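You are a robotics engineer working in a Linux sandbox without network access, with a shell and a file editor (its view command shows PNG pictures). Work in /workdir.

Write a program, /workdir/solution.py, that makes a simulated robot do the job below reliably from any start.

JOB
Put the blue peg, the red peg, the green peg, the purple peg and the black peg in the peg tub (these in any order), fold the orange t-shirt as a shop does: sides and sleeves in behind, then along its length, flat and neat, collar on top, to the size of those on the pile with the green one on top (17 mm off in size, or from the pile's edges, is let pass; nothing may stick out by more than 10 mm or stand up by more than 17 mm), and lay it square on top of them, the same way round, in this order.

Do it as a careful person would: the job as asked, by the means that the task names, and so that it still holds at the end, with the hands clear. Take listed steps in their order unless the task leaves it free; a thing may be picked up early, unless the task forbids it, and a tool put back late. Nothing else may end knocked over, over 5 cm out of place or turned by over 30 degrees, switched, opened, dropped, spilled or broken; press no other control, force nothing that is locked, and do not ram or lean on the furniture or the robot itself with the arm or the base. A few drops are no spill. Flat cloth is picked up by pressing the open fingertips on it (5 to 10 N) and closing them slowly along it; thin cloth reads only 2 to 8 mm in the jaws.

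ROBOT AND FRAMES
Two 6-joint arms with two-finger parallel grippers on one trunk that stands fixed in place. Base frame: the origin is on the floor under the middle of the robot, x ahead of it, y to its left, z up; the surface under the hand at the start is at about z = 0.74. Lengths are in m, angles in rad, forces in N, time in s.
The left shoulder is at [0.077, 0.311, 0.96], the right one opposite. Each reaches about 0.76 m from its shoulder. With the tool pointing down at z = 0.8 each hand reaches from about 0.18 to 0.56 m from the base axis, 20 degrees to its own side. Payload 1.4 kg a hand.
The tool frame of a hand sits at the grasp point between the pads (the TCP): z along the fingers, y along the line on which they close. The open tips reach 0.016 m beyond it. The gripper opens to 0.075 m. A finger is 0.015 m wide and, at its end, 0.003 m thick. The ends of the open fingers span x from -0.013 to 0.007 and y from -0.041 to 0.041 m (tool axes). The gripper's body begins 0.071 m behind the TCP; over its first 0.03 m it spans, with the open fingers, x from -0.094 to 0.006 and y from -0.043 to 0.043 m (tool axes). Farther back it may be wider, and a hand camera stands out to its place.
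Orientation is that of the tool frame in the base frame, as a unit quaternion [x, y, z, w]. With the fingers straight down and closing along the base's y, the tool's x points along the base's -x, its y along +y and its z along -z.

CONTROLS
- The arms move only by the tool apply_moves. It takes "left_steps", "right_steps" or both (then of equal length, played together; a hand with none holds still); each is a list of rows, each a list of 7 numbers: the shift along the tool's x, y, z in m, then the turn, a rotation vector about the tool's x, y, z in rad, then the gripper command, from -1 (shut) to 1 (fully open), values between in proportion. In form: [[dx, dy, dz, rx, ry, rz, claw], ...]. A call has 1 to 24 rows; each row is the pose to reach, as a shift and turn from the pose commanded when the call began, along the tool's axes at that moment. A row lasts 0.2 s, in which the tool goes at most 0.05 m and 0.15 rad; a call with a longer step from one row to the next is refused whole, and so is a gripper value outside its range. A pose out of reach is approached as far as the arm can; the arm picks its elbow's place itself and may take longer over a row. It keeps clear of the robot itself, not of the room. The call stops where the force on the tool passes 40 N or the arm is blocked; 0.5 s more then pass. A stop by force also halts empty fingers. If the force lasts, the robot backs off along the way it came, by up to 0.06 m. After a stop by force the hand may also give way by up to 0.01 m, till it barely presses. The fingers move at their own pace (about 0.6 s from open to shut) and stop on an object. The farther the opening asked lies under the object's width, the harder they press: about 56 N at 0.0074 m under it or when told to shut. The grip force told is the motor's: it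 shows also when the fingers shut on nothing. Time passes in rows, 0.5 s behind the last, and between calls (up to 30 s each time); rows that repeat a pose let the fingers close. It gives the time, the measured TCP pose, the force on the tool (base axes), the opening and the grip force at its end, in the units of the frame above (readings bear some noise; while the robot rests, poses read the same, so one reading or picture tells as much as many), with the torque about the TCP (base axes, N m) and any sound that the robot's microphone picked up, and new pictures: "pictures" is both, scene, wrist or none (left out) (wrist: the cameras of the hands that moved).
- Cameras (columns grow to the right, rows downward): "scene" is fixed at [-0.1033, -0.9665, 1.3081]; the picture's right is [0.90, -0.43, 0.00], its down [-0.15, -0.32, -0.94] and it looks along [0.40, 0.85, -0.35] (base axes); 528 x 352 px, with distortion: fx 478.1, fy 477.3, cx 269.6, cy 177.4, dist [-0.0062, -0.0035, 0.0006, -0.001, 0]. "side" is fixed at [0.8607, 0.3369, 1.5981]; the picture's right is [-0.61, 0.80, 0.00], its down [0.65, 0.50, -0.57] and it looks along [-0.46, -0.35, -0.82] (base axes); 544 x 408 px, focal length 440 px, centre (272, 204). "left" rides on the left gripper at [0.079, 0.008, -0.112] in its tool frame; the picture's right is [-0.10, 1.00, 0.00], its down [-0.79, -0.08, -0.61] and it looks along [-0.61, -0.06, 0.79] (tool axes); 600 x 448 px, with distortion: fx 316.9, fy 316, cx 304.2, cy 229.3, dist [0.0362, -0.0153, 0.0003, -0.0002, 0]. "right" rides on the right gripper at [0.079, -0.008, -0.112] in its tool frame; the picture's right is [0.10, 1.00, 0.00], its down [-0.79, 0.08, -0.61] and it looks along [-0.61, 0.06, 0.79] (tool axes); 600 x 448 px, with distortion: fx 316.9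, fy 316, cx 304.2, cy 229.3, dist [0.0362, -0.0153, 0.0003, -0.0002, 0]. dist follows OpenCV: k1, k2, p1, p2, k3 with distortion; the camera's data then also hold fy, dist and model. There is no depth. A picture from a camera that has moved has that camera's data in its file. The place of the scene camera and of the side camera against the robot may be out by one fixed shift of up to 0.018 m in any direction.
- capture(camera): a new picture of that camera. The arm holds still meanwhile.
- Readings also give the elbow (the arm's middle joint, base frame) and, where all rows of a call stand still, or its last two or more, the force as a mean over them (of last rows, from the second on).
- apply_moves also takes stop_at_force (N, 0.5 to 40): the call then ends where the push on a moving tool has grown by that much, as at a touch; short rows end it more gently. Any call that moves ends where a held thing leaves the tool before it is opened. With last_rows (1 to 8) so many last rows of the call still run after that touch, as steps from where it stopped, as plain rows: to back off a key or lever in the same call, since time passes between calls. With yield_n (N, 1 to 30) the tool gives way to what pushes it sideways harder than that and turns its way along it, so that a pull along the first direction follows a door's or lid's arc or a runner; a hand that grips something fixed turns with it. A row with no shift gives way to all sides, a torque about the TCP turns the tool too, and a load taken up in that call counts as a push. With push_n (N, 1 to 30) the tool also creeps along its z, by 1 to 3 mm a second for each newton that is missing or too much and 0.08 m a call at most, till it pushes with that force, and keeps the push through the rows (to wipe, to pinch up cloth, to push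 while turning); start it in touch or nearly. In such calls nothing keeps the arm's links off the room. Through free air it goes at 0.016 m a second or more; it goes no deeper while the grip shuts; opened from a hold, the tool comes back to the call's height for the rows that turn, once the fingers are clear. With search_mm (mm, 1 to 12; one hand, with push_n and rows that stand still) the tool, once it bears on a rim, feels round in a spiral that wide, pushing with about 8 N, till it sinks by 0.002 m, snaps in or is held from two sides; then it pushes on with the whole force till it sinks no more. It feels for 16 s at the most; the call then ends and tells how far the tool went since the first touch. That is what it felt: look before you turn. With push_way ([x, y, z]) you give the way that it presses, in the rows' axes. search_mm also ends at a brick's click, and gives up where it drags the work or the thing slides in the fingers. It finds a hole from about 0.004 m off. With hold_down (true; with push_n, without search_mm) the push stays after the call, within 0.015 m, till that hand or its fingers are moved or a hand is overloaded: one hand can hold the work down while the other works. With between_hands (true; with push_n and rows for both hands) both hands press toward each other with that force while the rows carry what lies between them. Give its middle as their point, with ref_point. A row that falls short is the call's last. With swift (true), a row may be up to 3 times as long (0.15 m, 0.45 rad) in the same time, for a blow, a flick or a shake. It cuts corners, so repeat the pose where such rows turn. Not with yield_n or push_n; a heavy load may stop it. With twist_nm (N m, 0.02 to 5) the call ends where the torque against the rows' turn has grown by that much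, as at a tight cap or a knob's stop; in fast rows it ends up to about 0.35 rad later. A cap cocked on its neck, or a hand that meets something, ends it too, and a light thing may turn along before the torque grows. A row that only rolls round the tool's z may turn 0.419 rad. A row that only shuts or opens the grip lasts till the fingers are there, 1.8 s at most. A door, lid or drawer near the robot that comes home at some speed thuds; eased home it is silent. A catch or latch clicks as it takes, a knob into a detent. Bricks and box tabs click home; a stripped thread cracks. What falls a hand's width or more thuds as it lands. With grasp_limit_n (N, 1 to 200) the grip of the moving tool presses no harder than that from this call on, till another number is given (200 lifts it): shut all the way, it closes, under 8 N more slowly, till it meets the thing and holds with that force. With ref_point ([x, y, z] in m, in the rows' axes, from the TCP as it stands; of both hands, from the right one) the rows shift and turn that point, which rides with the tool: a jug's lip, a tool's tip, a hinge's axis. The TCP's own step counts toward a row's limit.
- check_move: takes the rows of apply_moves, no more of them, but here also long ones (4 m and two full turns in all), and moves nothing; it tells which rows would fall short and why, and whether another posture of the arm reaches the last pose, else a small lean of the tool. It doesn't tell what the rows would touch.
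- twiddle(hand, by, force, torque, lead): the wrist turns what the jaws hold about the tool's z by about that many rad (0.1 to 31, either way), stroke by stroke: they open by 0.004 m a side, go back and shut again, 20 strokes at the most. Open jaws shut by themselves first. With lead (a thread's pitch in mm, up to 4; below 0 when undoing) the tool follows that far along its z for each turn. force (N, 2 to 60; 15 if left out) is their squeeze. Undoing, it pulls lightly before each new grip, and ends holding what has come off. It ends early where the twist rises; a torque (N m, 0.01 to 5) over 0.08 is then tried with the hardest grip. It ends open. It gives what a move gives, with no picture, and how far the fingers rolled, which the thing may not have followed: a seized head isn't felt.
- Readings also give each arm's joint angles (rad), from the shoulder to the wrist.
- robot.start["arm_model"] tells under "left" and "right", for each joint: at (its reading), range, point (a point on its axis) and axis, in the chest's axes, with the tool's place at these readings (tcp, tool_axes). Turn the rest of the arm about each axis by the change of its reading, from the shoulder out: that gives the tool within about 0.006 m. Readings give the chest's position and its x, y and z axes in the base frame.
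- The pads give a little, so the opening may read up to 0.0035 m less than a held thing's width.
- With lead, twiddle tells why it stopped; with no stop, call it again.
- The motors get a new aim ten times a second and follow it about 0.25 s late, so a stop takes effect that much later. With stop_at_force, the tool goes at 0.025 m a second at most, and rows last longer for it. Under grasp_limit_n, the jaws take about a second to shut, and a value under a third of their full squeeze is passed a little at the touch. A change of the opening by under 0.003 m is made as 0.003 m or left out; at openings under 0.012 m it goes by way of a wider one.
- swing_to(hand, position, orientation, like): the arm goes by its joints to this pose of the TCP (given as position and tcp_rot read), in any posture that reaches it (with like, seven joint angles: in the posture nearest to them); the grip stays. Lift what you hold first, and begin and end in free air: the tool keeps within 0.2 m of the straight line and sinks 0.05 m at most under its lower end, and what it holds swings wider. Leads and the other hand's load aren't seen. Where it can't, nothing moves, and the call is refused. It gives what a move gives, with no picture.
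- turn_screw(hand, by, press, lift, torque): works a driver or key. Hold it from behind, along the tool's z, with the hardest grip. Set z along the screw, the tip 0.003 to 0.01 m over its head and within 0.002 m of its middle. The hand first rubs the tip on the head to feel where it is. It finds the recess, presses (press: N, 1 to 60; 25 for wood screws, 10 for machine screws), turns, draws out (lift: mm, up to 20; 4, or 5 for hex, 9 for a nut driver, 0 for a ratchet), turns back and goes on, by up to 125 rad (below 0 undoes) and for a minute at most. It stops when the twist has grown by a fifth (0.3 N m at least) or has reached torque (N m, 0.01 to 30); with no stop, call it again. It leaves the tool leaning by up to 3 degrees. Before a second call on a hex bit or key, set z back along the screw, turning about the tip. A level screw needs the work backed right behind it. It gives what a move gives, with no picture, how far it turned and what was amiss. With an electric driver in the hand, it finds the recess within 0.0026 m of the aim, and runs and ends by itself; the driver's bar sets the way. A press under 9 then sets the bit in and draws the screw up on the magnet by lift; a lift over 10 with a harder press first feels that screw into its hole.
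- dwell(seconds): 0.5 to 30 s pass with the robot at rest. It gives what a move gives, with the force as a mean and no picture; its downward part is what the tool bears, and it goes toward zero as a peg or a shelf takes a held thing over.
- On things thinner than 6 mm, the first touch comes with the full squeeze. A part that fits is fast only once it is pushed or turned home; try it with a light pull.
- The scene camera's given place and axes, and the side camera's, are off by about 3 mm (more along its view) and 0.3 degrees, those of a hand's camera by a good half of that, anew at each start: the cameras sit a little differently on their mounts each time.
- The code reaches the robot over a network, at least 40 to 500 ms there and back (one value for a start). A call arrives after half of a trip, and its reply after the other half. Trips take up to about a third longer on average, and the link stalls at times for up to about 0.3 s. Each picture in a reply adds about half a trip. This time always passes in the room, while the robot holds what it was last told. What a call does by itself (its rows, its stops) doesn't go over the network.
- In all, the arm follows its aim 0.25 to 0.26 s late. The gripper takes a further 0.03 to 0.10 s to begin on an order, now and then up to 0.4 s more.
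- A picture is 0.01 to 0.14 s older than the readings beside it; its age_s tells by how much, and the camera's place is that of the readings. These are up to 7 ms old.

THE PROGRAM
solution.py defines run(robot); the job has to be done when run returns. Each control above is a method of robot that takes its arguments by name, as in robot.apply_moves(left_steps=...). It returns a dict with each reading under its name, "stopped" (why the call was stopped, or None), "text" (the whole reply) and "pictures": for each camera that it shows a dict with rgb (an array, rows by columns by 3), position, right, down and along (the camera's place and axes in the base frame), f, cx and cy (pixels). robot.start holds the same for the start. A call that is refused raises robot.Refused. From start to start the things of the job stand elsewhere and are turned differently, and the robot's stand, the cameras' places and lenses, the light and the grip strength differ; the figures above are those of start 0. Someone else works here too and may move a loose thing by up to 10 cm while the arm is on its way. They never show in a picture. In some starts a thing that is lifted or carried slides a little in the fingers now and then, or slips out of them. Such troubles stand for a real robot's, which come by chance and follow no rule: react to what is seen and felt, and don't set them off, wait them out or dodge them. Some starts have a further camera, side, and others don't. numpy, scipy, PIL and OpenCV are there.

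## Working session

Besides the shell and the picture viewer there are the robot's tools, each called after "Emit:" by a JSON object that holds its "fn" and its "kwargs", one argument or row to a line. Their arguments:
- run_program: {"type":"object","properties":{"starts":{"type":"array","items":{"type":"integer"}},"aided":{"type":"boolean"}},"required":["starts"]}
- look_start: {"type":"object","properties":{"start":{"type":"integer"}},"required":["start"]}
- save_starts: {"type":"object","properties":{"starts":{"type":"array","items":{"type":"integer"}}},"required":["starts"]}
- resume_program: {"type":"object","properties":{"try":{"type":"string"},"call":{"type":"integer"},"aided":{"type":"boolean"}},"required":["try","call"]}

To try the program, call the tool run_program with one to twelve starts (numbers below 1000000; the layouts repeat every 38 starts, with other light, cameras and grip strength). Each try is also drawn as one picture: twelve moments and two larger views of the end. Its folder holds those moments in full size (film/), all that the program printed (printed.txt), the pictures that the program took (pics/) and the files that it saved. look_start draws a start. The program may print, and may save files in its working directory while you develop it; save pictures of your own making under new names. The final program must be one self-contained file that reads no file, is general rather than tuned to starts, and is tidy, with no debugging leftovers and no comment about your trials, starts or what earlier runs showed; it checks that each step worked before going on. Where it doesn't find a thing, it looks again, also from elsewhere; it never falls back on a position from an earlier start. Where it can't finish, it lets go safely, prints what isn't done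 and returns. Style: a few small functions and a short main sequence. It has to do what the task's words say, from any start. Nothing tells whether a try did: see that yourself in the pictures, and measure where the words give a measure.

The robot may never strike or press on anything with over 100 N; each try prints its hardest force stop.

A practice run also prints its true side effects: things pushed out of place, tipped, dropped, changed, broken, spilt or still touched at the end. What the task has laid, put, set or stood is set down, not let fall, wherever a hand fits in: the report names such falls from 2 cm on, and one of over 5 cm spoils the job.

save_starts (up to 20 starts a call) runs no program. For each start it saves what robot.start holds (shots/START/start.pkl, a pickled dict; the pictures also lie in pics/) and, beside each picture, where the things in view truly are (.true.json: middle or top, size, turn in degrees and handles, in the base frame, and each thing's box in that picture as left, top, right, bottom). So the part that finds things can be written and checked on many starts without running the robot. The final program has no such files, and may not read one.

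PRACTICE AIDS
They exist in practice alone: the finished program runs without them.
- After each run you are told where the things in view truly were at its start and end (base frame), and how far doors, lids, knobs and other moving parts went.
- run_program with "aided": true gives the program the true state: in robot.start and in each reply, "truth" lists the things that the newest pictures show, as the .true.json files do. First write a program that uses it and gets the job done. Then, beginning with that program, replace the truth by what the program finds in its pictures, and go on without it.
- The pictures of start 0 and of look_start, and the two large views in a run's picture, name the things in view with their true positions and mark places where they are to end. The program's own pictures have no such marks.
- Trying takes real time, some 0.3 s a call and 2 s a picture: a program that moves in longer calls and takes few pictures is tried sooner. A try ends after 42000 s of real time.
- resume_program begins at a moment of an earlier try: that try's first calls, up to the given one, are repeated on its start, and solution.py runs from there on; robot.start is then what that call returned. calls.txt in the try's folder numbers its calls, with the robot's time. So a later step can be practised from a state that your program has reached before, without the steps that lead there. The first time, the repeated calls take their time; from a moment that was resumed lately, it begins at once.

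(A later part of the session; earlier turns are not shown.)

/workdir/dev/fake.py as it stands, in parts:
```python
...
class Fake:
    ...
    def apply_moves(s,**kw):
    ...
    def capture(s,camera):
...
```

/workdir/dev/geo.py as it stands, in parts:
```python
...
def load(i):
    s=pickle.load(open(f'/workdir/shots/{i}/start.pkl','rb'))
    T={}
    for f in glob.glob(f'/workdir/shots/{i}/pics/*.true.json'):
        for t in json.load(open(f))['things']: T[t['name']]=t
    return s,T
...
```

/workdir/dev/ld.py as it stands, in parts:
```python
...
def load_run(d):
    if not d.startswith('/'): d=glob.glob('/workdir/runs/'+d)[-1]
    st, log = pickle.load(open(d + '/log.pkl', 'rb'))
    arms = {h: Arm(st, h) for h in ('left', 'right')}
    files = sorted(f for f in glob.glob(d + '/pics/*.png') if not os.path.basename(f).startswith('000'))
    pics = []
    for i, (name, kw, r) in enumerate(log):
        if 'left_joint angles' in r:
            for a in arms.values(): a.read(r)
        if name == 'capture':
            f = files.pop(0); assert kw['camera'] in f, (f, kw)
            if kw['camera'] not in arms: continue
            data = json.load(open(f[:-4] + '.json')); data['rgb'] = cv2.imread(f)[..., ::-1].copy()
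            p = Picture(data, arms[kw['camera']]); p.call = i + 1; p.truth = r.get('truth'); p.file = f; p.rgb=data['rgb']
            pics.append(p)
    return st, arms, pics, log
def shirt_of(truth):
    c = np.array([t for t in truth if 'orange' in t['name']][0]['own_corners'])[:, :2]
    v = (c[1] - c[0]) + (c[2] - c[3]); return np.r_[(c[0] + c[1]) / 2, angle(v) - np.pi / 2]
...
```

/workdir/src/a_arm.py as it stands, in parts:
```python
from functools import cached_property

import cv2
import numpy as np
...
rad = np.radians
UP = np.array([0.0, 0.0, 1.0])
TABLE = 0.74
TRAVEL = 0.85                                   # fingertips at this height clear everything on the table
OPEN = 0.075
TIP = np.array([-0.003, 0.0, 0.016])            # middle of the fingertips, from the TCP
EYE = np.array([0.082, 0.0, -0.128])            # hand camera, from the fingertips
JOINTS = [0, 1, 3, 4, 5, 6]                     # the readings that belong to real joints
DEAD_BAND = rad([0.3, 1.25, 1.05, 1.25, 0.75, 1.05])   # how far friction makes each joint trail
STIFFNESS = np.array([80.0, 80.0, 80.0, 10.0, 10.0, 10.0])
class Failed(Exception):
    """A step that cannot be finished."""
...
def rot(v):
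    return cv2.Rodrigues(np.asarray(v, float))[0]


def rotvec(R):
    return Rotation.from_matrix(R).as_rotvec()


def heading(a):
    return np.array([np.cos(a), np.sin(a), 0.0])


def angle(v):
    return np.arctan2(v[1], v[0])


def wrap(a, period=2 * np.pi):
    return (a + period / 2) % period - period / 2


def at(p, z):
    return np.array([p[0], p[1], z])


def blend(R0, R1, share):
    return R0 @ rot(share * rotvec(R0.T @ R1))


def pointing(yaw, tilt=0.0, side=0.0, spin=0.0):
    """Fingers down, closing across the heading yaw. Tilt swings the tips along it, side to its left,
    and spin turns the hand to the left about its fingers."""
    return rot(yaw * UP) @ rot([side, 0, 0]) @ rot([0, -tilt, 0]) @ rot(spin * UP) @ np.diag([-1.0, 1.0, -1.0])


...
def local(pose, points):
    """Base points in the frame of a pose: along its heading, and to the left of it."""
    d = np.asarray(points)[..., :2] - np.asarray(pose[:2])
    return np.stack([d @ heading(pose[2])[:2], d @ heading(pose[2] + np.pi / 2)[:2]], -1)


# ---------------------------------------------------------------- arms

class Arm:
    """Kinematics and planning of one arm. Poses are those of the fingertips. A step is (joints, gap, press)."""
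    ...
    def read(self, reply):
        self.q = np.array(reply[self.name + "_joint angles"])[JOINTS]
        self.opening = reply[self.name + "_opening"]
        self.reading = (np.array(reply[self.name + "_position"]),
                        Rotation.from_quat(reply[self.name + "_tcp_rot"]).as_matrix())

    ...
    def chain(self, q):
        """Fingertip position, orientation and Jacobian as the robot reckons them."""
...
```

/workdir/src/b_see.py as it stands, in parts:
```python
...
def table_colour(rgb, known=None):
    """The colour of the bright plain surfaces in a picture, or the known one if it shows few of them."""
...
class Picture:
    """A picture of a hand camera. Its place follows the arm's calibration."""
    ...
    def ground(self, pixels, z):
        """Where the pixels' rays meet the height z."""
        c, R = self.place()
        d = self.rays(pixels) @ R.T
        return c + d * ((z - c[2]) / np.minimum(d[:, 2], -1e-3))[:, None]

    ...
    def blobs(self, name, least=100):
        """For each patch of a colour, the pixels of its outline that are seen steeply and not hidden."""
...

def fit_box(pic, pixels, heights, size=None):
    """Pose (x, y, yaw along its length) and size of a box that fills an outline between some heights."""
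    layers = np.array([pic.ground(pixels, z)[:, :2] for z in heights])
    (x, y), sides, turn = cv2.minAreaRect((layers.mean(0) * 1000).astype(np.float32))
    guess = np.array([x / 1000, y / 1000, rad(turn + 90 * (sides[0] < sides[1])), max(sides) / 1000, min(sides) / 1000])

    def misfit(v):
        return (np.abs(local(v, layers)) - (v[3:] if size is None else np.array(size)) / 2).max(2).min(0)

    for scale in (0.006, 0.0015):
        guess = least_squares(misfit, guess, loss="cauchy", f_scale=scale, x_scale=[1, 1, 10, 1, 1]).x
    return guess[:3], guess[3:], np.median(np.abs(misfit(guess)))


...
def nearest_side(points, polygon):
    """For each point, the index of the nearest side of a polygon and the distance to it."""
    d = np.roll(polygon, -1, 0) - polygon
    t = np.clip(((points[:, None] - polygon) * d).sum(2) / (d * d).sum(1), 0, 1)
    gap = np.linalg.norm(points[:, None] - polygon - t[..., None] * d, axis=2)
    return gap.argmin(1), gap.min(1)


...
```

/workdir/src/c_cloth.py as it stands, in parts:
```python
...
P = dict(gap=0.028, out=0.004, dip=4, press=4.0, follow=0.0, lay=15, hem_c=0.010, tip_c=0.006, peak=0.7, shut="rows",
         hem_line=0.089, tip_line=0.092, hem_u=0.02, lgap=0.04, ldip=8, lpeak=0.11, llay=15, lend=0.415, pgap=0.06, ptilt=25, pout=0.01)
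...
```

View /tmp/m.png

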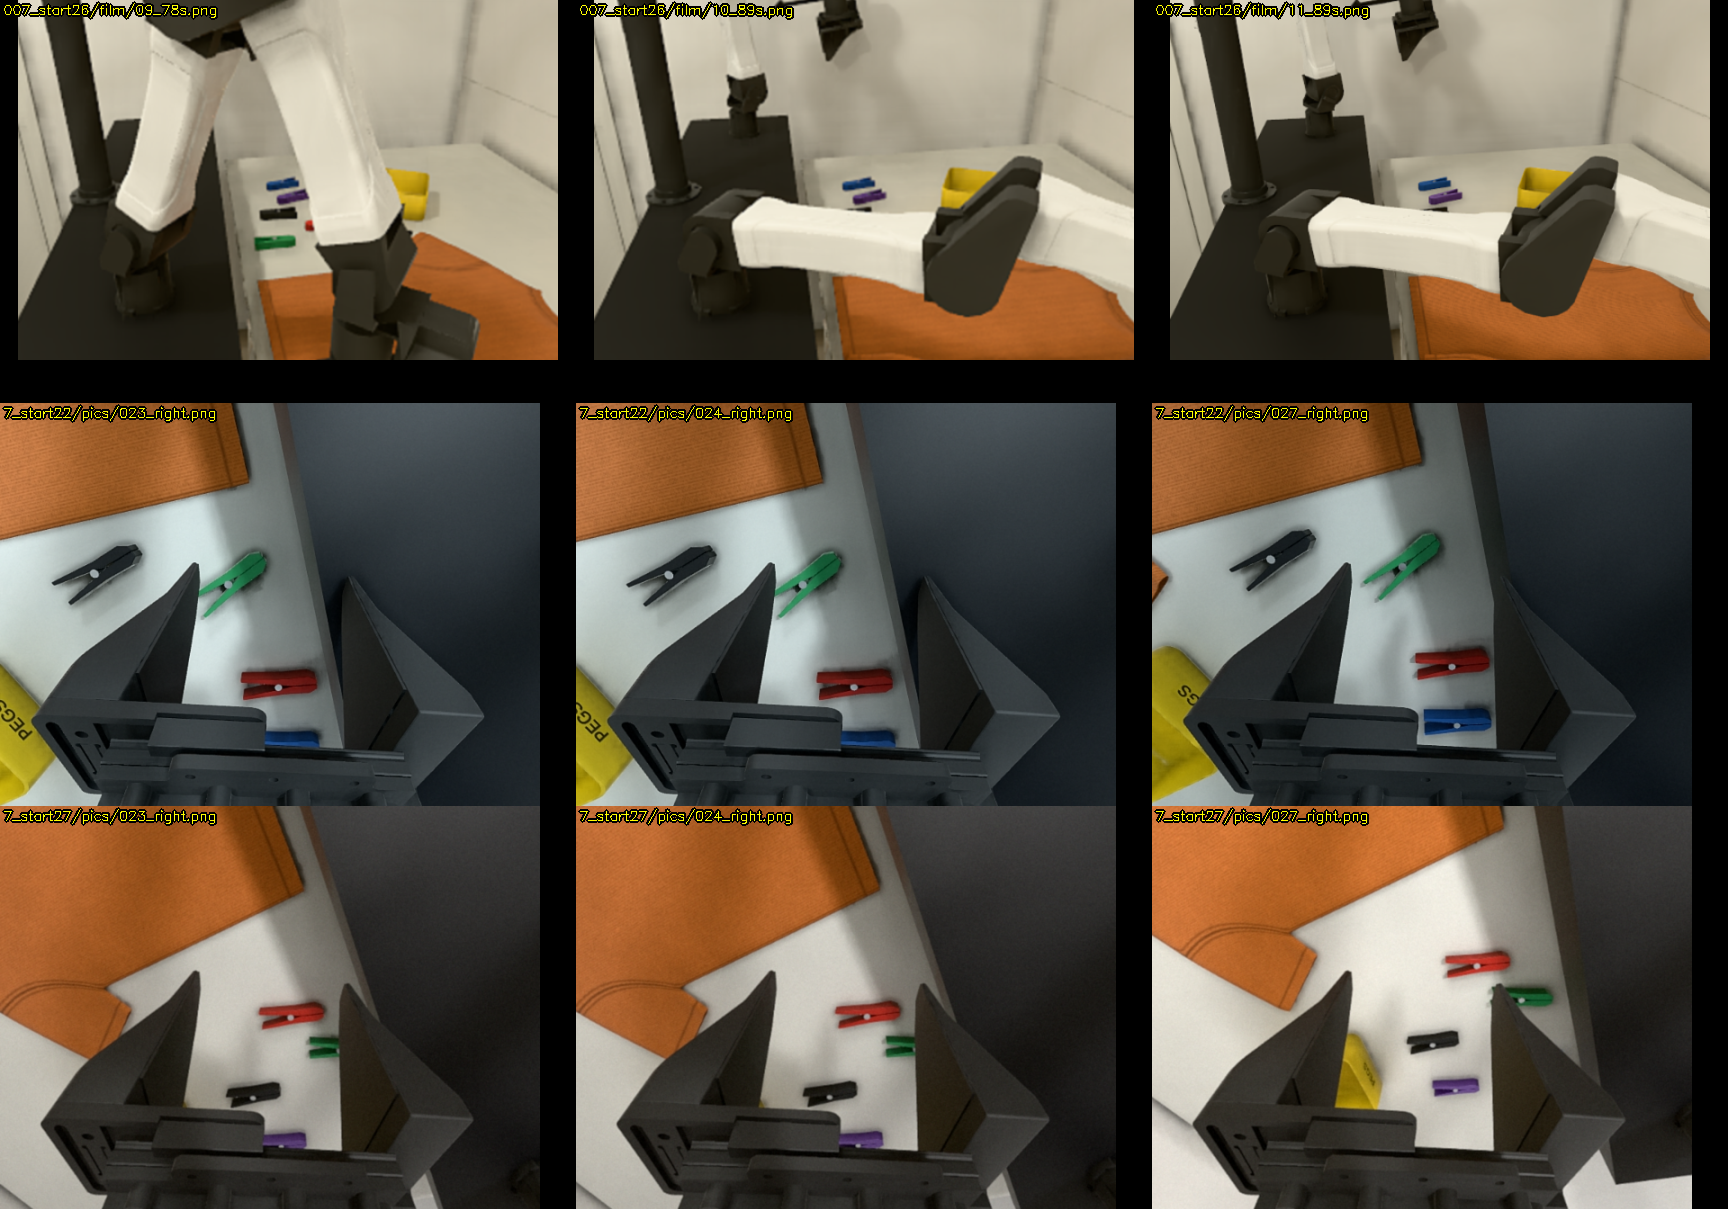

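```bash
cd /workdir && cat > dev/t6.py <<'E'
exec(open('/workdir/src/a_arm.py').read()+open('/workdir/src/b_see.py').read()); exec(open('/workdir/dev/ld.py').read())
def trace(d,lo,hi,h='right'):
    st,log=pickle.load(open(d+'/log.pkl','rb'))
    p,R=np.array(st[h+'_position']),Rotation.from_quat(st[h+'_tcp_rot']).as_matrix()
    for i,(name,kw,r) in enumerate(log):
        if name=='apply_moves' and h+'_steps' in kw:
            rows=np.array(kw[h+'_steps']); P=p+rows[:,:3]@R.T; p,R=P[-1],R@rot(rows[-1,3:6])
            Rm=Rotation.from_quat(r[h+'_tcp_rot']).as_matrix()
            if lo<=i+1<=hi:
                print(i+1,len(rows),'cmd',p.round(3),'got',np.round(r[h+'_position'],3),'dR %.0f'%np.degrees(np.linalg.norm(rotvec(Rm.T@R))),'q',np.round(r[h+'_joint angles'],2)[JOINTS],'F',r[h+'_contact_force'],r['stopped'])
                if r['stopped']: print(P.round(3)[::2].tolist())
            if r['stopped']: p,R=np.array(r[h+'_position']),Rm
if __name__=='__main__':
    trace('runs/007_start26',37,41); trace('runs/007_start22',7,19)
E
python3 dev/t6.py; sed -n 10,22p runs/007_start22/calls.txt | cut -c1-250; tail -3 runs/007_start26/calls.txt | cut -c1-300
```

```text
38 9 cmd [ 0.221 -0.329  0.756] got [ 0.22  -0.328  0.76 ] dR 2 q [0.03 0.35 2.52 0.42 1.79 0.12] F [0.1, -0.4, 2.6] None
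40 6 cmd [ 0.231 -0.292  0.806] got [ 0.23  -0.298  0.799] dR 1 q [0.16 0.21 2.44 0.62 1.78 0.26] F [-0.1, -0.4, -3.3] None
41 22 cmd [ 0.445 -0.518  0.742] got [ 0.453 -0.533  0.767] dR 5 q [-0.56  1.35  0.53  1.4   1.38 -0.45] F [4.2, -2.0, 2.1] stopped in row 22 (right hand): the force on the tool passed its limit at 98 N (the readings are from after the stop); the commanded pose is now the measured one
[[0.234, -0.291, 0.837], [0.26, -0.295, 0.866], [0.317, -0.308, 0.872], [0.37, -0.332, 0.873], [0.415, -0.366, 0.868], [0.451, -0.408, 0.858], [0.475, -0.454, 0.861], [0.486, -0.502, 0.861], [0.491, -0.553, 0.859], [0.46, -0.532, 0.784], [0.429, -0.511, 0.709]]
7 7 cmd [ 0.188 -0.353  0.904] got [ 0.19  -0.348  0.906] dR 2 q [-0.79 -0.04  2.31  1.2   1.35  0.56] F [2.7, -1.2, 1.4] None
9 16 cmd [ 0.509 -0.419  0.827] got [ 0.505 -0.415  0.835] dR 2 q [-0.24  1.09  0.75  1.31  1.6  -0.06] F [1.3, -0.3, -0.4] None
11 11 cmd [ 0.475 -0.078  0.929] got [ 0.472 -0.082  0.916] dR 3 q [ 0.49  0.87  0.82  1.29  1.58 -0.03] F [7.0, 4.3, 1.7] None
13 12 cmd [ 0.215 -0.037  0.776] got [ 0.213 -0.031  0.824] dR 1 q [ 1.09  0.83  1.43  1.28  1.62 -0.12] F [0.3, 0.3, 1.6] None
15 19 cmd [ 0.353 -0.245  0.958] got [ 0.221 -0.019  0.89 ] dR 74 q [ 1.09  0.77  1.24  1.5   1.62 -0.12] F [0.2, -0.7, -2.4] None
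16 19 cmd [ 0.226 -0.505  1.057] got [ 0.226 -0.021  0.894] dR 161 q [ 1.07  0.77  1.23  1.51  1.62 -0.12] F [-1.3, -1.4, -2.3] None
18 4 cmd [ 0.378 -0.557  1.057] got [0.184 0.03  0.879] dR 161 q [ 1.21  0.88  1.08  1.52  1.56 -0.03] F [-1.6, -4.6, -0.4] None
10 19.0 s capture
11 21.9 s apply_moves
12 22.0 s capture
13 24.8 s apply_moves
14 24.9 s capture
15 27.2 s apply_moves
16 28.2 s apply_moves
17 28.2 s capture
18 29.4 s apply_moves
19 29.4 s capture
20 29.6 s capture
21 30.6 s apply_moves
22 30.7 s capture
39 81.3 s capture
40 83.5 s apply_moves
41 89.1 s apply_moves
```

```bash
cd /workdir && cat > /tmp/t.py <<'E'
exec(open('/workdir/src/a_arm.py').read()+open('/workdir/src/b_see.py').read()); exec(open('/workdir/dev/ld.py').read())
st,log=pickle.load(open('runs/007_start26/log.pkl','rb'))
a=Arm(st,'right'); print(a.limits)
# zero posture geometry
for q in (np.array([0,np.pi/2,np.pi/2,0,np.pi/2,0]),np.array([0,0,0,0,np.pi/2,0])):
    R,t=np.eye(3),np.zeros(3)
    for j in range(6):
        print(j,(R@a.points[j]+t),R@a.axes[j]); turn=rot(a.axes[j]*(q[j]-a.home[j])); t=t+R@(a.points[j]-turn@a.points[j]); R=R@turn
    print(a.chain(q)[:2])
print([ (n,k) for n,k,r in log if n=='apply_moves'][0][1].keys())
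E
python3 /tmp/t.py; tail -12 runs/007_start26/dev.txt | cut -c1-200 | head -3; head -4 runs/007_start26/dev.txt
```

```text
[[-2.5831  3.0194]
 [-1.5359  2.0595]
 [ 0.0349  3.0543]
 [-1.5359  1.5359]
 [ 0.0349  3.1067]
 [-2.0595  2.0595]]
0 [ 0.0598 -0.2997  0.919 ] [0. 0. 1.]
1 [ 0.0798 -0.2997  0.9599] [0. 1. 0.]
2 [ 0.3438 -0.2997  0.96  ] [ 0.  1. -0.]
3 [ 0.4038 -0.2996  0.7149] [ 0.  1. -0.]
4 [ 0.4433 -0.2997  0.641 ] [-1.      0.0001 -0.    ]
5 [ 0.4038 -0.2997  0.6056] [ 0.0001  0.     -1.    ]
(array([ 0.3628, -0.2997,  0.4587]), array([[-1.,  0.,  0.],
       [ 0.,  1., -0.],
       [-0., -0., -1.]]))
0 [ 0.0598 -0.2997  0.919 ] [0. 0. 1.]
1 [ 0.0798 -0.2997  0.9599] [0. 1. 0.]
2 [ 0.0798 -0.2997  1.2239] [0. 1. 0.]
3 [ 0.0198 -0.2996  1.4689] [0. 1. 0.]
4 [-0.0197 -0.2997  1.5429] [1. 0. 0.]
5 [ 0.0198 -0.2997  1.5782] [-0.0001  0.      1.    ]
(array([ 0.0608, -0.2997,  1.7252]), array([[ 1.,  0., -0.],
       [-0.,  1., -0.],
       [ 0.,  0.,  1.]]))
dict_keys(['left_steps'])
[ 89.1| 685] e, HALF[3], rad(76), -0.003, P["tip_line"], P["tip_c"], 0.012 if side < 0 else 0.02)
    ~~~~~~~~~~~^^^^^^^^^^^^^^^^^^^^^^^^^^^^^^^^^^^^^^^^^^^^^^^^^^^^^^^^^^^^^^^^^^^^^^^^^^^^^^^^^^^^^^^^^^^^^^^^^^^^
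  File "solution.py", line 619, in fold_corner
[  0.0|   0] {'shut': 'ease', 'lpeak': 0.07}
[ 27.6|  83] #14 found [ 0.211  -0.3013 -0.0043] err 0.351 edge 0.16 offs [ 0.0034  0.6718 -0.743   3.8417  0.7193 -2.3234] [ 0.0015  0.     -0.0021] [0.     0.     0.0011]
[ 39.9| 114] #19 pile [ 0.4676 -0.745  -0.1543] [0.2053 0.1745] first [ 0.4671 -0.7498 -0.1564] [0.2064 0.1749]
[ 63.0| 177] #29 pull [-0.  0.  0.] far 0.5517 0.5517
```

```bash
cd /workdir && cp -r src dev/src_007 && python3 - <<'E'
s=open('src/a_arm.py').read()
head=s[:s.index('# ---------------------------------------------------------------- arms')]
head=head.replace('''JOINTS = [0''','''WRIST = np.array([-0.041, 0.0, -0.1823])        # where the last two axes meet, from the fingertips
HAND = np.array([EYE, [0.045, 0, -0.14], WRIST, [0, 0.055, -0.1], [0, -0.055, -0.1], [-0.08, 0.04, -0.1], [-0.08, -0.04, -0.1]])
BULK = np.array([0.028, 0.015, 0.045, 0.018, 0.018, 0.018, 0.018])     # radii of balls round the hand's points
LINKS = 0.264, 0.2522, 0.0739                   # upper arm, forearm and wrist
CROOK = 0.2402                                  # the elbow's reading when the arm is straight
JOINTS = [0''').replace('from functools import cached_property\n','from functools import cached_property\nfrom itertools import product\n')
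body='''def box_distance(points, pose, size, top):
    """How far points are from a box that stands on the table."""
    beyond = np.c_[np.abs(local(pose, points)) - np.asarray(size) / 2, points[:, 2] - top]
    return np.linalg.norm(np.maximum(beyond, 0), axis=1)


# ---------------------------------------------------------------- arms

class Arm:
    """Kinematics and planning of one arm. Poses are those of the fingertips; planned steps wait in a queue."""

    def __init__(self, start, name, obstacles):
        model, chest = start["arm_model"][name], np.array(start["chest position"])
        self.name, self.obstacles = name, obstacles
        self.home = np.array(model["at"])[JOINTS]
        self.limits = np.array(model["range"])[JOINTS]
        self.limits[2] = 0.3, 2.9
        self.points = np.array(model["point"])[JOINTS] + chest
        self.axes = np.array(model["axis"])[JOINTS]
        self.axes /= np.linalg.norm(self.axes, axis=1, keepdims=True)
        self.tcp = np.array(model["tcp"]) + chest
        self.frame = Rotation.from_matrix(np.array(model["tool_axes"]).T).as_matrix()
        self.errors, self.shift = np.zeros(15), np.zeros(3)
        self.usual = self.solve(at(self.points[0] + [0.36, 0, 0], TABLE), pointing(0))
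        self.white = table_colour(start["pictures"][name]["rgb"])
        self.read(start)
        self.sync()
        self.gap = OPEN

    def read(self, reply):
        self.q = np.array(reply[self.name + "_joint angles"])[JOINTS]
        self.opening = reply[self.name + "_opening"]
        self.reading = (np.array(reply[self.name + "_position"]),
                        Rotation.from_quat(reply[self.name + "_tcp_rot"]).as_matrix())

    def sync(self):
        """Plans on from where the arm is, as the robot does after a stop."""
        self.command, self.aim, self.wanted = self.reading, self.q, self.q
        self.trail, self.bias, self.queue = np.zeros(6), np.zeros(6), []

    def correct(self, errors):
        """Takes joint offsets (6), the camera's mount (6) and the fingertips' error in the usual posture (3)."""
        self.errors = errors
        self.shift = self.chain(self.usual)[0] - self.chain(self.usual + errors[:6])[0] + errors[12:]

    def chain(self, q):
        """Fingertip position and orientation as the robot reckons them, and how each joint raises the tips."""
        R, t, points, axes = np.eye(3), np.zeros(3), np.empty((6, 3)), np.empty((6, 3))
        for j in range(6):
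            points[j], axes[j] = R @ self.points[j] + t, R @ self.axes[j]
            turn = rot(self.axes[j] * (q[j] - self.home[j]))
            t = t + R @ (self.points[j] - turn @ self.points[j])
            R = R @ turn
        tip = R @ (self.tcp + self.frame @ TIP) + t
        return tip, R @ self.frame, axes[:, 0] * (tip - points)[:, 1] - axes[:, 1] * (tip - points)[:, 0]

    def corrected(self, q):
        tip, R, _ = self.chain(q + self.errors[:6])
        return tip + self.shift, R

    def pose(self):
        return self.corrected(self.q)

    def goal(self):
        return self.corrected(self.aim)

    def bearing(self, p):
        return angle(np.asarray(p)[:2] - self.points[0, :2])

    def span(self, p):
        return np.linalg.norm(np.asarray(p)[:2] - self.points[0, :2])

    def solve(self, p, R, margin=0.03):
        """Joint angles for a pose, or None if it is out of reach."""
        wrist, (upper, fore, last) = p - self.shift + R @ WRIST, LINKS
        waist = self.bearing(wrist)
        R = rot(-waist * UP) @ R
        pitch, sway = np.arctan2(R[0, 2], R[2, 2]) % (2 * np.pi), -np.arcsin(R[1, 2])
        out = self.span(wrist) - self.span(self.points[1]) - last * np.sin(pitch)
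        up = wrist[2] - self.points[1, 2] - last * np.cos(pitch)
        elbow = np.arccos(np.clip((out ** 2 + up ** 2 - upper ** 2 - fore ** 2) / (2 * upper * fore), -1, 1))
        shoulder = np.arctan2(out, up) - np.arctan2(fore * np.sin(elbow), upper + fore * np.cos(elbow))
        roll = angle((rot([0, pitch, 0]) @ rot([sway, 0, 0])).T @ R[:, 0])
        q = np.array([waist, shoulder, elbow + CROOK, pitch - shoulder - elbow - CROOK, sway + np.pi / 2, roll])
        q = q - self.errors[:6]
        inside = (q > self.limits[:, 0] + margin) & (q < self.limits[:, 1] - margin)
        return q if inside.all() and elbow > 4 * margin else None

    def clear(self, p, R):
        """Whether the hand's body and camera keep off the table, the trunk and the known things."""
        balls = p + HAND @ R.T
        gaps = [box_distance(balls, *box) for box in self.obstacles.values()]
        return (np.min([balls[:, 2] - TABLE, *gaps], 0) > BULK).all()

    def reaches(self, p, R):
        return self.solve(p, R, margin=0.08) is not None and self.clear(p, R)

    def step(self, p, R, gap=None, press=0.0):
        q = self.solve(p, R)
        if q is None:
            raise Failed(f"the place {np.round(p, 2)} is out of the {self.name} arm's reach")
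        self.aim = q
        return self.stay(1, gap, press)

    def stay(self, count=1, gap=None, press=0.0):
        self.gap = self.gap if gap is None else gap
        self.queue += [(self.aim, self.gap, press)] * count
        return self

    def line(self, p, R=None, gap=None, press=0.0, pace=0.03):
        """Plans a straight line from the last planned pose."""
        p0, R0 = self.goal()
        turn = rotvec(R0.T @ (R0 if R is None else R))
        count = int(max(np.linalg.norm(p - p0) / pace, np.linalg.norm(turn) / 0.11) - 0.01) + 1
        for s in np.arange(1, count + 1) / count:
            self.step(p0 + s * (p - p0), R0 @ rot(s * turn), gap, press)
        return self

    def swing(self, p, R, gap=None, pace=0.04):
        """Plans a way through joint space that neither sags nor comes near the trunk."""
        q0, q1, p0 = self.aim, self.solve(p, R), self.goal()[0]
        if q1 is None:
            return self.step(p, R)
        self.bias = np.zeros(6)
        count = int(max(np.linalg.norm(p - p0), np.abs(q1 - q0).max() * 0.3) / pace) + 1
        for s in np.arange(1, count) / count:
            self.aim = q0 + s * (q1 - q0)
            tip, frame = self.goal()
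            tip[2] = max(tip[2], p0[2] + s * (p[2] - p0[2]))
            places = [tip + out * heading(self.bearing(tip)) for out in np.arange(0, 0.15, 0.005)]
            places = [c for c in places if self.clear(c, frame)][:1]
            if places and self.solve(places[0], frame) is not None:
                self.aim = self.solve(places[0], frame)
            self.stay(1, gap)
        return self.step(p, R, gap)

    def above(self, p, R):
        """A place over p at travelling height, drawn back or out as far as the arm needs."""
        places = [at(p, max(p[2], TRAVEL)) + out * heading(self.bearing(p)) for out in sorted(np.arange(-0.1, 0.1, 0.01), key=abs)]
        return next((c for c in places if self.reaches(c, R)), p)

    def trim(self):
        """Changes the joints' lead so that those that came to rest off their aim go on to it, or back."""
        error, lead = self.aim - self.q, DEAD_BAND * self.trail + self.bias
        pull = self.aim + lead - self.q
        off = np.abs(error) > rad([0.1, 0.15, 0.15, 0.3, 0.3, 0.6])
        lead = np.where(off, np.where(error * pull > 0, lead + error, -0.6 * pull), lead)
        self.trail = np.where(off, np.sign(error), self.trail)
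        self.bias = np.clip(lead - DEAD_BAND * self.trail, -rad(2), rad(2))
        return self.stay()

    def order(self, q, gap, press):
        """The TCP command for a step; it leads the joints by their friction and adds the wanted downward push."""
        self.trail = np.clip(self.trail + (q - self.wanted) / rad(0.25), -1, 1)
        self.wanted = q
        lead = DEAD_BAND * self.trail + self.bias - press * self.chain(q)[2] / STIFFNESS
        tip, R, _ = self.chain(np.clip(q + lead, self.limits[:, 0] + 0.005, self.limits[:, 1] - 0.005))
        return tip - R @ TIP, R, 2 * gap / OPEN - 1


class Rig:
    """Both arms and their cameras."""

    def __init__(self, robot):
        self.robot = robot
        self.obstacles = {"trunk": ((0, 0, 0), (0.28, 0.9), 1.05)}
        self.left, self.right = self.arms = [Arm(robot.start, name, self.obstacles) for name in ("left", "right")]

    def read(self, reply):
        for arm in self.arms:
            arm.read(reply)
        return reply

    def rows(self, arms):
        """Empties the arms' queues into rows of commands, one for each arm, that are short enough to play."""
        rows = [[(*arm.command, None) for arm in arms]]
        for i in range(max(len(arm.queue) for arm in arms)):
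            pairs = [(last, arm.order(*arm.queue[min(i, len(arm.queue) - 1)])) for arm, last in zip(arms, rows[-1])]
            count = 1 + int(max(max(np.linalg.norm(b[0] - a[0]) / 0.049, np.linalg.norm(rotvec(a[1].T @ b[1])) / 0.148)
                                for a, b in pairs))
            for s in np.arange(1, count + 1) / count:
                rows.append([(a[0] + s * (b[0] - a[0]), blend(a[1], b[1], s), b[2]) for a, b in pairs])
        for arm in arms:
            arm.queue = []
        return rows[1:]

    def play(self):
        """Plays what is planned for both arms together; tells whether it ran to its end."""
        arms = [arm for arm in self.arms if arm.queue]
        rows = self.rows(arms) if arms else []
        while rows:
            part, rows, call = rows[:24], rows[24:], {}
            for k, arm in enumerate(arms):
                p0, R0 = arm.command
                call[arm.name + "_steps"] = [[*(R0.T @ (p - p0)).tolist(), *rotvec(R0.T @ R).tolist(), float(claw)]
                                             for p, R, claw in (row[k] for row in part)]
                arm.command = part[-1][k][:2]
            if self.read(self.robot.apply_moves(**call))["stopped"]:
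                for arm in arms:
                    arm.sync()
                return False
        return True

    def settle(self, *arms, within=0.002):
        """Plays the plan and works off what friction has left of the way, with the hands in free air."""
        done = self.play()
        for _ in range(3):
            for arm in arms:
                if done and np.linalg.norm(arm.pose()[0] - arm.goal()[0]) > within:
                    arm.trim()
            done = done and self.play()
        return done

    def go(self, arm, p, R, gap=None):
        """Takes the hand to a pose by a way that clears the things on the table."""
        if arm.goal()[0][2] < TRAVEL - 0.01:
            arm.line(arm.above(*arm.goal()), pace=0.04)
        arm.swing(arm.above(p, R), R, gap)
        if p[2] < TRAVEL:
            arm.line(p)
        return self.play() and np.linalg.norm(arm.pose()[0] - p) < 0.03

    def park(self, arm):
        self.go(arm, np.array([0.28, arm.points[0, 1] * 1.4, 1.0]), pointing(0, rad(5)))

    def look(self, arm):
        return Picture(self.robot.capture(camera=arm.name)["pictures"][arm.name], arm)

    def overlook(self, arm, target, height, yaw):
        """A picture of a place from as straight above as the arm can, the picture's down about along yaw."""
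        out = arm.bearing(target)
        for back, share in sorted(product(np.arange(-0.2, 0.5, 0.025), (0, 0.3, 0.6)), key=lambda w: abs(w[0]) + 0.2 * w[1]):
            R = rot(-np.arctan2(back, height) * heading(out + np.pi / 2)) @ pointing(yaw + share * wrap(out - yaw), rad(-22))
            p = at(target, TABLE + height) - back * heading(out) - R @ EYE
            if p[2] > TABLE + 0.03 and arm.reaches(p, R):
                self.go(arm, p, R, OPEN)
                break
        return self.look(arm)
'''
open('src/a_arm.py','w').write(head.rstrip('\n')+'\n\n\n'+body)
E
sed -i "s/Arm(st, h)/Arm(st, h, {})/g" dev/ld.py
cat > /tmp/t.py <<'E'
exec(open('/workdir/src/a_arm.py').read()+open('/workdir/src/b_see.py').read()); exec(open('/workdir/dev/ld.py').read())
import time
rng=np.random.default_rng(0); worst=0
for n in range(38):
    st=pickle.load(open(f'shots/{n}/start.pkl','rb'))
    for h in ('left','right'):
        a=Arm(st,h,{}); a.correct(rng.normal(size=15)*0.01)
        for k in range(20):
            q=np.array([0,0.8,1.3,0.6,1.57,0])+rng.uniform(-1,1,6)*[1.2,0.7,0.8,0.6,0.7,1.9]
            p,R=a.corrected(q); s=a.solve(p,R)
            if s is None: print('none',q); continue
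            p2,R2=a.corrected(s); e=max(np.linalg.norm(p2-p),0.1*np.linalg.norm(rotvec(R.T@R2))); worst=max(worst,e)
print(worst); t=time.time(); [a.reaches(p,R) for _ in range(1000)]; print(time.time()-t)
for z in (0.74,0.8,0.85):
  for spin in (0,np.pi/2):
    print(z,spin,[ (t,round(max([r for r in np.arange(0.2,0.85,0.005) if a.reaches(at(a.points[0]+[r,0,0],z),pointing(0,rad(t),0,spin))] or [0]),3)) for t in (-20,0,15,30,40,45,50,60,75,90)])
E
python3 /tmp/t.py | sed 's/np.float64//g'
```

```text
1.384427832025639
0.05286431312561035
0.74 0 [(-20, (0.395)), (0, (0.485)), (15, (0.555)), (30, (0.62)), (40, (0.66)), (45, (0.68)), (50, 0), (60, 0), (75, 0), (90, 0)]
0.74 1.5707963267948966 [(-20, (0.425)), (0, (0.525)), (15, (0.59)), (30, (0.655)), (40, (0.69)), (45, (0.705)), (50, (0.72)), (60, 0), (75, 0), (90, 0)]
0.8 0 [(-20, (0.37)), (0, (0.475)), (15, (0.545)), (30, (0.615)), (40, (0.655)), (45, (0.68)), (50, (0.695)), (60, (0.73)), (75, 0), (90, 0)]
0.8 1.5707963267948966 [(-20, (0.4)), (0, (0.515)), (15, (0.585)), (30, (0.65)), (40, (0.69)), (45, (0.705)), (50, (0.72)), (60, (0.745)), (75, (0.765)), (90, 0)]
0.85 0 [(-20, (0.335)), (0, (0.465)), (15, (0.53)), (30, (0.6)), (40, (0.65)), (45, (0.67)), (50, (0.69)), (60, (0.725)), (75, (0.765)), (90, (0.78))]
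0.85 1.5707963267948966 [(-20, (0.36)), (0, (0.5)), (15, (0.57)), (30, (0.64)), (40, (0.68)), (45, (0.7)), (50, (0.72)), (60, (0.75)), (75, (0.77)), (90, (0.77))]
```

```bash
cd /workdir && cat > /tmp/t.py <<'E'
exec(open('/workdir/src/a_arm.py').read()+open('/workdir/src/b_see.py').read()); exec(open('/workdir/dev/ld.py').read())
rng=np.random.default_rng(0)
for n in range(38):
    st=pickle.load(open(f'shots/{n}/start.pkl','rb'))
    for h in ('left','right'):
        a=Arm(st,h,{}); a.correct(rng.normal(size=15)*0.01); E=[]
        for k in range(20):
            q=np.array([0,0.8,1.3,0.6,1.57,0])+rng.uniform(-1,1,6)*[1.2,0.7,0.8,0.6,0.7,1.9]
            p,R=a.corrected(q); s=a.solve(p,R)
            if s is None: continue
            p2,R2=a.corrected(s); E.append(max(np.linalg.norm(p2-p),0.1*np.linalg.norm(rotvec(R.T@R2))))
        if n<3 or max(E)>0.001 and n<6: print(n,h,np.median(E),max(E),a.axes[0],a.axes[5],a.points[0], a.limits[[0,4,5]].ravel(), q-s)
E
python3 /tmp/t.py
```

```text
0 left 0.5136958075013709 1.176276074020092 [ 0.  0. -1.] [0.0408 0.0057 0.9992] [0.0599 0.3002 0.9192] [-2.5831  3.0194  0.0349  3.1067 -2.0595  2.0595] [-1.0135 -0.0004  0.0001  0.0003  0.1571 -1.6007]
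0 right 8.996505146971319e-05 0.00012682623503695853 [0. 0. 1.] [-0.0017  0.0178 -0.9998] [ 0.0599 -0.2998  0.9192] [-2.5831  3.0194  0.0349  3.1067 -2.0595  2.0595] [-0.0001 -0.0004  0.0007 -0.0003 -0.0002 -0.0001]
1 left 0.532385010258761 1.1189506257944644 [ 0.  0. -1.] [-0.0075 -0.0017  1.    ] [0.0601 0.3    0.9192] [-2.5831  3.0194  0.0349  3.1067 -2.0595  2.0595] [-0.4802 -0.0005  0.0001  0.0005 -1.4045 -1.2906]
1 right 0.00019933597306045594 0.00022543305064517833 [0. 0. 1.] [-0.0232  0.0037 -0.9997] [ 0.0601 -0.3     0.9192] [-2.5831  3.0194  0.0349  3.1067 -2.0595  2.0595] [ 0.     -0.0008  0.0008 -0.0001 -0.0001  0.    ]
2 left 0.4581358235862792 1.0786169391298992 [ 0.  0. -1.] [-0.0132 -0.014   0.9998] [0.0599 0.3001 0.9192] [-2.5831  3.0194  0.0349  3.1067 -2.0595  2.0595] [-0.348   0.0001 -0.0005  0.0002 -1.3034 -3.2905]
2 right 8.625564993773829e-05 0.00013201382344627696 [0. 0. 1.] [ 0.0106  0.0103 -0.9999] [ 0.0599 -0.2999  0.9192] [-2.5831  3.0194  0.0349  3.1067 -2.0595  2.0595] [ 0.0001 -0.0004  0.0005 -0.0002 -0.      0.    ]
3 left 0.3318905039121747 1.1275066044524205 [ 0.  0. -1.] [-0.0146  0.0006  0.9999] [0.06   0.2999 0.919 ] [-2.5831  3.0194  0.0349  3.1067 -2.0595  2.0595] [ 1.0041 -0.0006  0.0007 -0.0001 -1.0894  2.6791]
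4 left 0.569011931901618 1.0642104151865486 [ 0.  0. -1.] [-0.0168 -0.0025  0.9999] [0.06   0.3001 0.9191] [-2.5831  3.0194  0.0349  3.1067 -2.0595  2.0595] [ 0.2296 -0.0004 -0.0001  0.0003 -1.3245 -0.0475]
5 left 0.5484323366203144 1.131841160553704 [ 0.  0. -1.] [-0.0169 -0.021   0.9996] [0.06   0.2999 0.9191] [-2.5831  3.0194  0.0349  3.1067 -2.0595  2.0595] [-0.3111  0.0004 -0.0008  0.0005  0.2662 -3.0345]
```

```bash
cd /workdir && python3 - <<'E'
s=open('src/a_arm.py').read()
s=s.replace('''        q = np.array([waist, shoulder, elbow + CROOK, pitch - shoulder - elbow - CROOK, sway + np.pi / 2, roll])
        q = q - self.errors[:6]
''','''        waist, sway, roll = np.sign(self.axes[0, 2]) * np.array([waist, sway, roll])
        q = np.array([waist, shoulder, elbow + CROOK, pitch - shoulder - elbow - CROOK, sway + np.pi / 2, roll]) - self.errors[:6]
''')
open('src/a_arm.py','w').write(s)
s=open('src/b_see.py').read()
s+='''

def see_peg(pic, colour):
    """Pose (middle, heading along it) of a peg that lies on the table, or None."""
    found = []
    for pixels in pic.blobs(colour, 120):
        if np.ptp(pic.ground(pixels, TABLE), axis=0).max() < 0.13:
            pose, size, error = fit_box(pic, hull(pixels), TABLE + np.array([0.002, 0.008, 0.015]))
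            if abs(size[0] - PEG[0]) < 0.016 and abs(size[1] - PEG[1]) < 0.011 and pose[0] > 0.13:
                found.append((np.abs(size - PEG).sum() + error, pose))
    return min(found, key=lambda f: f[0])[1] if found else None


def see_tub(pic):
    """Pose of the yellow tub, or None."""
    patches = [b for b in pic.blobs("yellow", 300) if np.ptp(pic.ground(b, RIM), axis=0).max() > 0.04]
    if patches:
        pixels = np.vstack(patches)[::2]
        pose, _, error = fit_box(pic, pixels, np.linspace(TABLE + 0.004, RIM, 7), TUB)
        if error < 0.003 and np.ptp(local(pose, pic.ground(pixels, RIM)), axis=0).min() > 0.09:
            return pose
    return None
'''
s=s.replace('''def fit_box(''','''PEG, TUB, RIM = np.array([0.076, 0.022]), np.array([0.123, 0.123]), TABLE + 0.06


def hull(pixels):
    """Those of an outline's pixels that lie on its convex hull."""
    return pixels[nearest_side(pixels, cv2.convexHull(pixels.astype(np.float32))[:, 0])[1] < 1.5]


def fit_box(''')
open('src/b_see.py','w').write(s)
E
cat > dev/t7.py <<'E'
exec(open('/workdir/src/a_arm.py').read()+open('/workdir/src/b_see.py').read()); exec(open('/workdir/dev/ld.py').read())
for s in (24,6,17,10,13,12,9,34,26,16):
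    st,arms,pics,log=load_run(f'007_start{s}')
    T={}
    for f in glob.glob(f'/workdir/shots/{s}/pics/*.true.json'):
        for t in json.load(open(f))['things']: T[t['name']]=t
    for p in pics:
        for t in p.truth or []: T.setdefault(t['name'],t)
    L=[p for p in pics if p.arm.name=='left']
    sh=shirt_of(st['truth'])
    for p in L:
        o=[]
        for c in ('blue','red','green','purple','black'):
            v=see_peg(p,c); t=T[c+' peg']
            o.append('%s %s'%(c[:3],'     -      ' if v is None else '%4.0f%4.0f%4.0f'%(*(1000*(v[:2]-t['centre'][:2])),wrap(np.degrees(v[2])-t['yaw'],180))))
        v=see_tub(p); t=T['peg tub']
        print(s,*o,'tub','-' if v is None else '%4.0f%4.0f%4.0f'%(*(1000*(v[:2]-t['top'][:2])),wrap(np.degrees(v[2])-t['yaw'],90)))
E
python3 dev/t7.py
```

```text
Traceback (most recent call last):
  File "/workdir/dev/t7.py", line 17, in <module>
    print(s,*o,'tub','-' if v is None else '%4.0f%4.0f%4.0f'%(*(1000*(v[:2]-t['top'][:2])),wrap(np.degrees(v[2])-t['yaw'],90)))
                                                                            ~^^^^^^^
KeyError: 'top'
```

```bash
cd /workdir && sed -i "s/t\['top'\]\[:2\]/t.get('top',t.get('centre'))[:2]/" dev/t7.py && python3 dev/t7.py
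```

```text
24 blu      -       red   -7  -3  -3 gre      -       pur   -3  -5  -5 bla      -       tub  -17 -15  -3
24 blu    3  -0  -5 red   -4   1  -5 gre      -       pur   -1  -1  -2 bla   -6   1  -1 tub  -11 -15  -4
24 blu      -       red      -       gre    5  -6  -3 pur      -       bla      -       tub -
24 blu    2  -3  -2 red      -       gre      -       pur   -0  -5  -4 bla      -       tub -
6 blu      -       red   -1   5  -2 gre   -2   5  -2 pur   -1   5  -3 bla   -2   6   1 tub   -3   4  -0
6 blu   -3  -0   1 red    0   3  -3 gre   -1   4   0 pur   -0   3  -2 bla   -0   5   1 tub   -1   3  -1
6 blu      -       red      -       gre      -       pur      -       bla      -       tub -
6 blu   -6   1  -0 red      -       gre      -       pur      -       bla      -       tub   -5   1   1
17 blu   -2  10   3 red   -0   8  -2 gre      -       pur   -6  18   3 bla      -       tub   -4  26   2
17 blu    3  -2   1 red      -       gre      -       pur    3   8   3 bla    6   5   4 tub    3  14   3
17 blu      -       red      -       gre      -       pur      -       bla      -       tub -
17 blu      -       red      -       gre      -       pur    4   8   4 bla      -       tub -
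10 blu    6   5  -4 red    2   6  -3 gre  -11   5  -4 pur      -       bla  -10   2  -4 tub    0 -11  -4
10 blu    3   9  -3 red   -0  10   0 gre      -       pur    4   4  -3 bla   -7   6  -1 tub   -2  -5  -3
10 blu      -       red      -       gre    7  -7  -3 pur      -       bla      -       tub -
10 blu   -7  -2  -2 red      -       gre      -       pur   -6  -6  -4 bla      -       tub  -10 -13  -3
13 blu  -18 -15  -0 red  -19 -15   4 gre      -       pur  -19 -15   2 bla      -       tub  -29 -19  -0
13 blu   -6 -14   1 red      -       gre  -12 -22  -1 pur   -9 -16   1 bla      -       tub   -8 -19  -0
13 blu      -       red      -       gre  -10 -16   1 pur      -       bla  -23 -16   0 tub -
13 blu      -       red      -       gre      -       pur      -       bla      -       tub   17 -13   1
12 blu      -       red  -14 -23  -1 gre  -16 -22  -0 pur  -19 -24  -1 bla  -21 -21  -2 tub  -31 -18   2
12 blu      -       red      -       gre   -4 -19  -2 pur   -2 -20  -0 bla      -       tub -
12 blu      -       red      -       gre      -       pur      -       bla  -25 -21  -0 tub -
12 blu    8  -2  -1 red   14  -5   0 gre      -       pur    9  -3  -0 bla      -       tub   17  -6   0
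9 blu  -14 -27   1 red   -7 -29   6 gre    2 -36   4 pur  -12 -17   5 bla      -       tub   -5  -8   4
9 blu    1 -30   6 red      -       gre      -       pur    5 -23   5 bla   18 -33   5 tub   17 -13   5
9 blu      -       red      -       gre  -15 -29   0 pur      -       bla  -11 -22   3 tub -
9 blu      -       red      -       gre      -       pur   35   1   3 bla      -       tub -
34 blu      -       red    4  -5  -0 gre    6  -9  -1 pur      -       bla    8  -6  -0 tub -
34 blu      -       red    5  -3  -1 gre    6  -4  -1 pur      -       bla    8  -4  -0 tub   13  -3  -1
34 blu      -       red      -       gre      -       pur      -       bla -258-130  24 tub -
34 blu    5   1  -1 red    0   0  -2 gre    1  -0  -1 pur      -       bla    1   2  -0 tub    4  -0  -0
26 blu   -9  47  -2 red      -       gre   -9  50   3 pur   -8  47   2 bla   -9  48   1 tub -
26 blu  -22  31   0 red      -       gre  -22  28   5 pur  -22  30   1 bla  -21  30   1 tub -
26 blu      -       red      -       gre      -       pur      -       bla      -       tub -
26 blu      -       red      -       gre      -       pur      -       bla      -       tub -
16 blu   -5  11   1 red   -5  11   1 gre   -2  13   1 pur   -5  13   1 bla   -2  13   0 tub   -9  16  -0
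16 blu   -8   6   1 red   -6   6   4 gre      -       pur   -5   8  -0 bla      -       tub   -5  13   0
16 blu      -       red      -       gre      -       pur      -       bla      -       tub -
16 blu  -10  -8   1 red      -       gre      -       pur   -5  -5   1 bla      -       tub   -6   0   1
```

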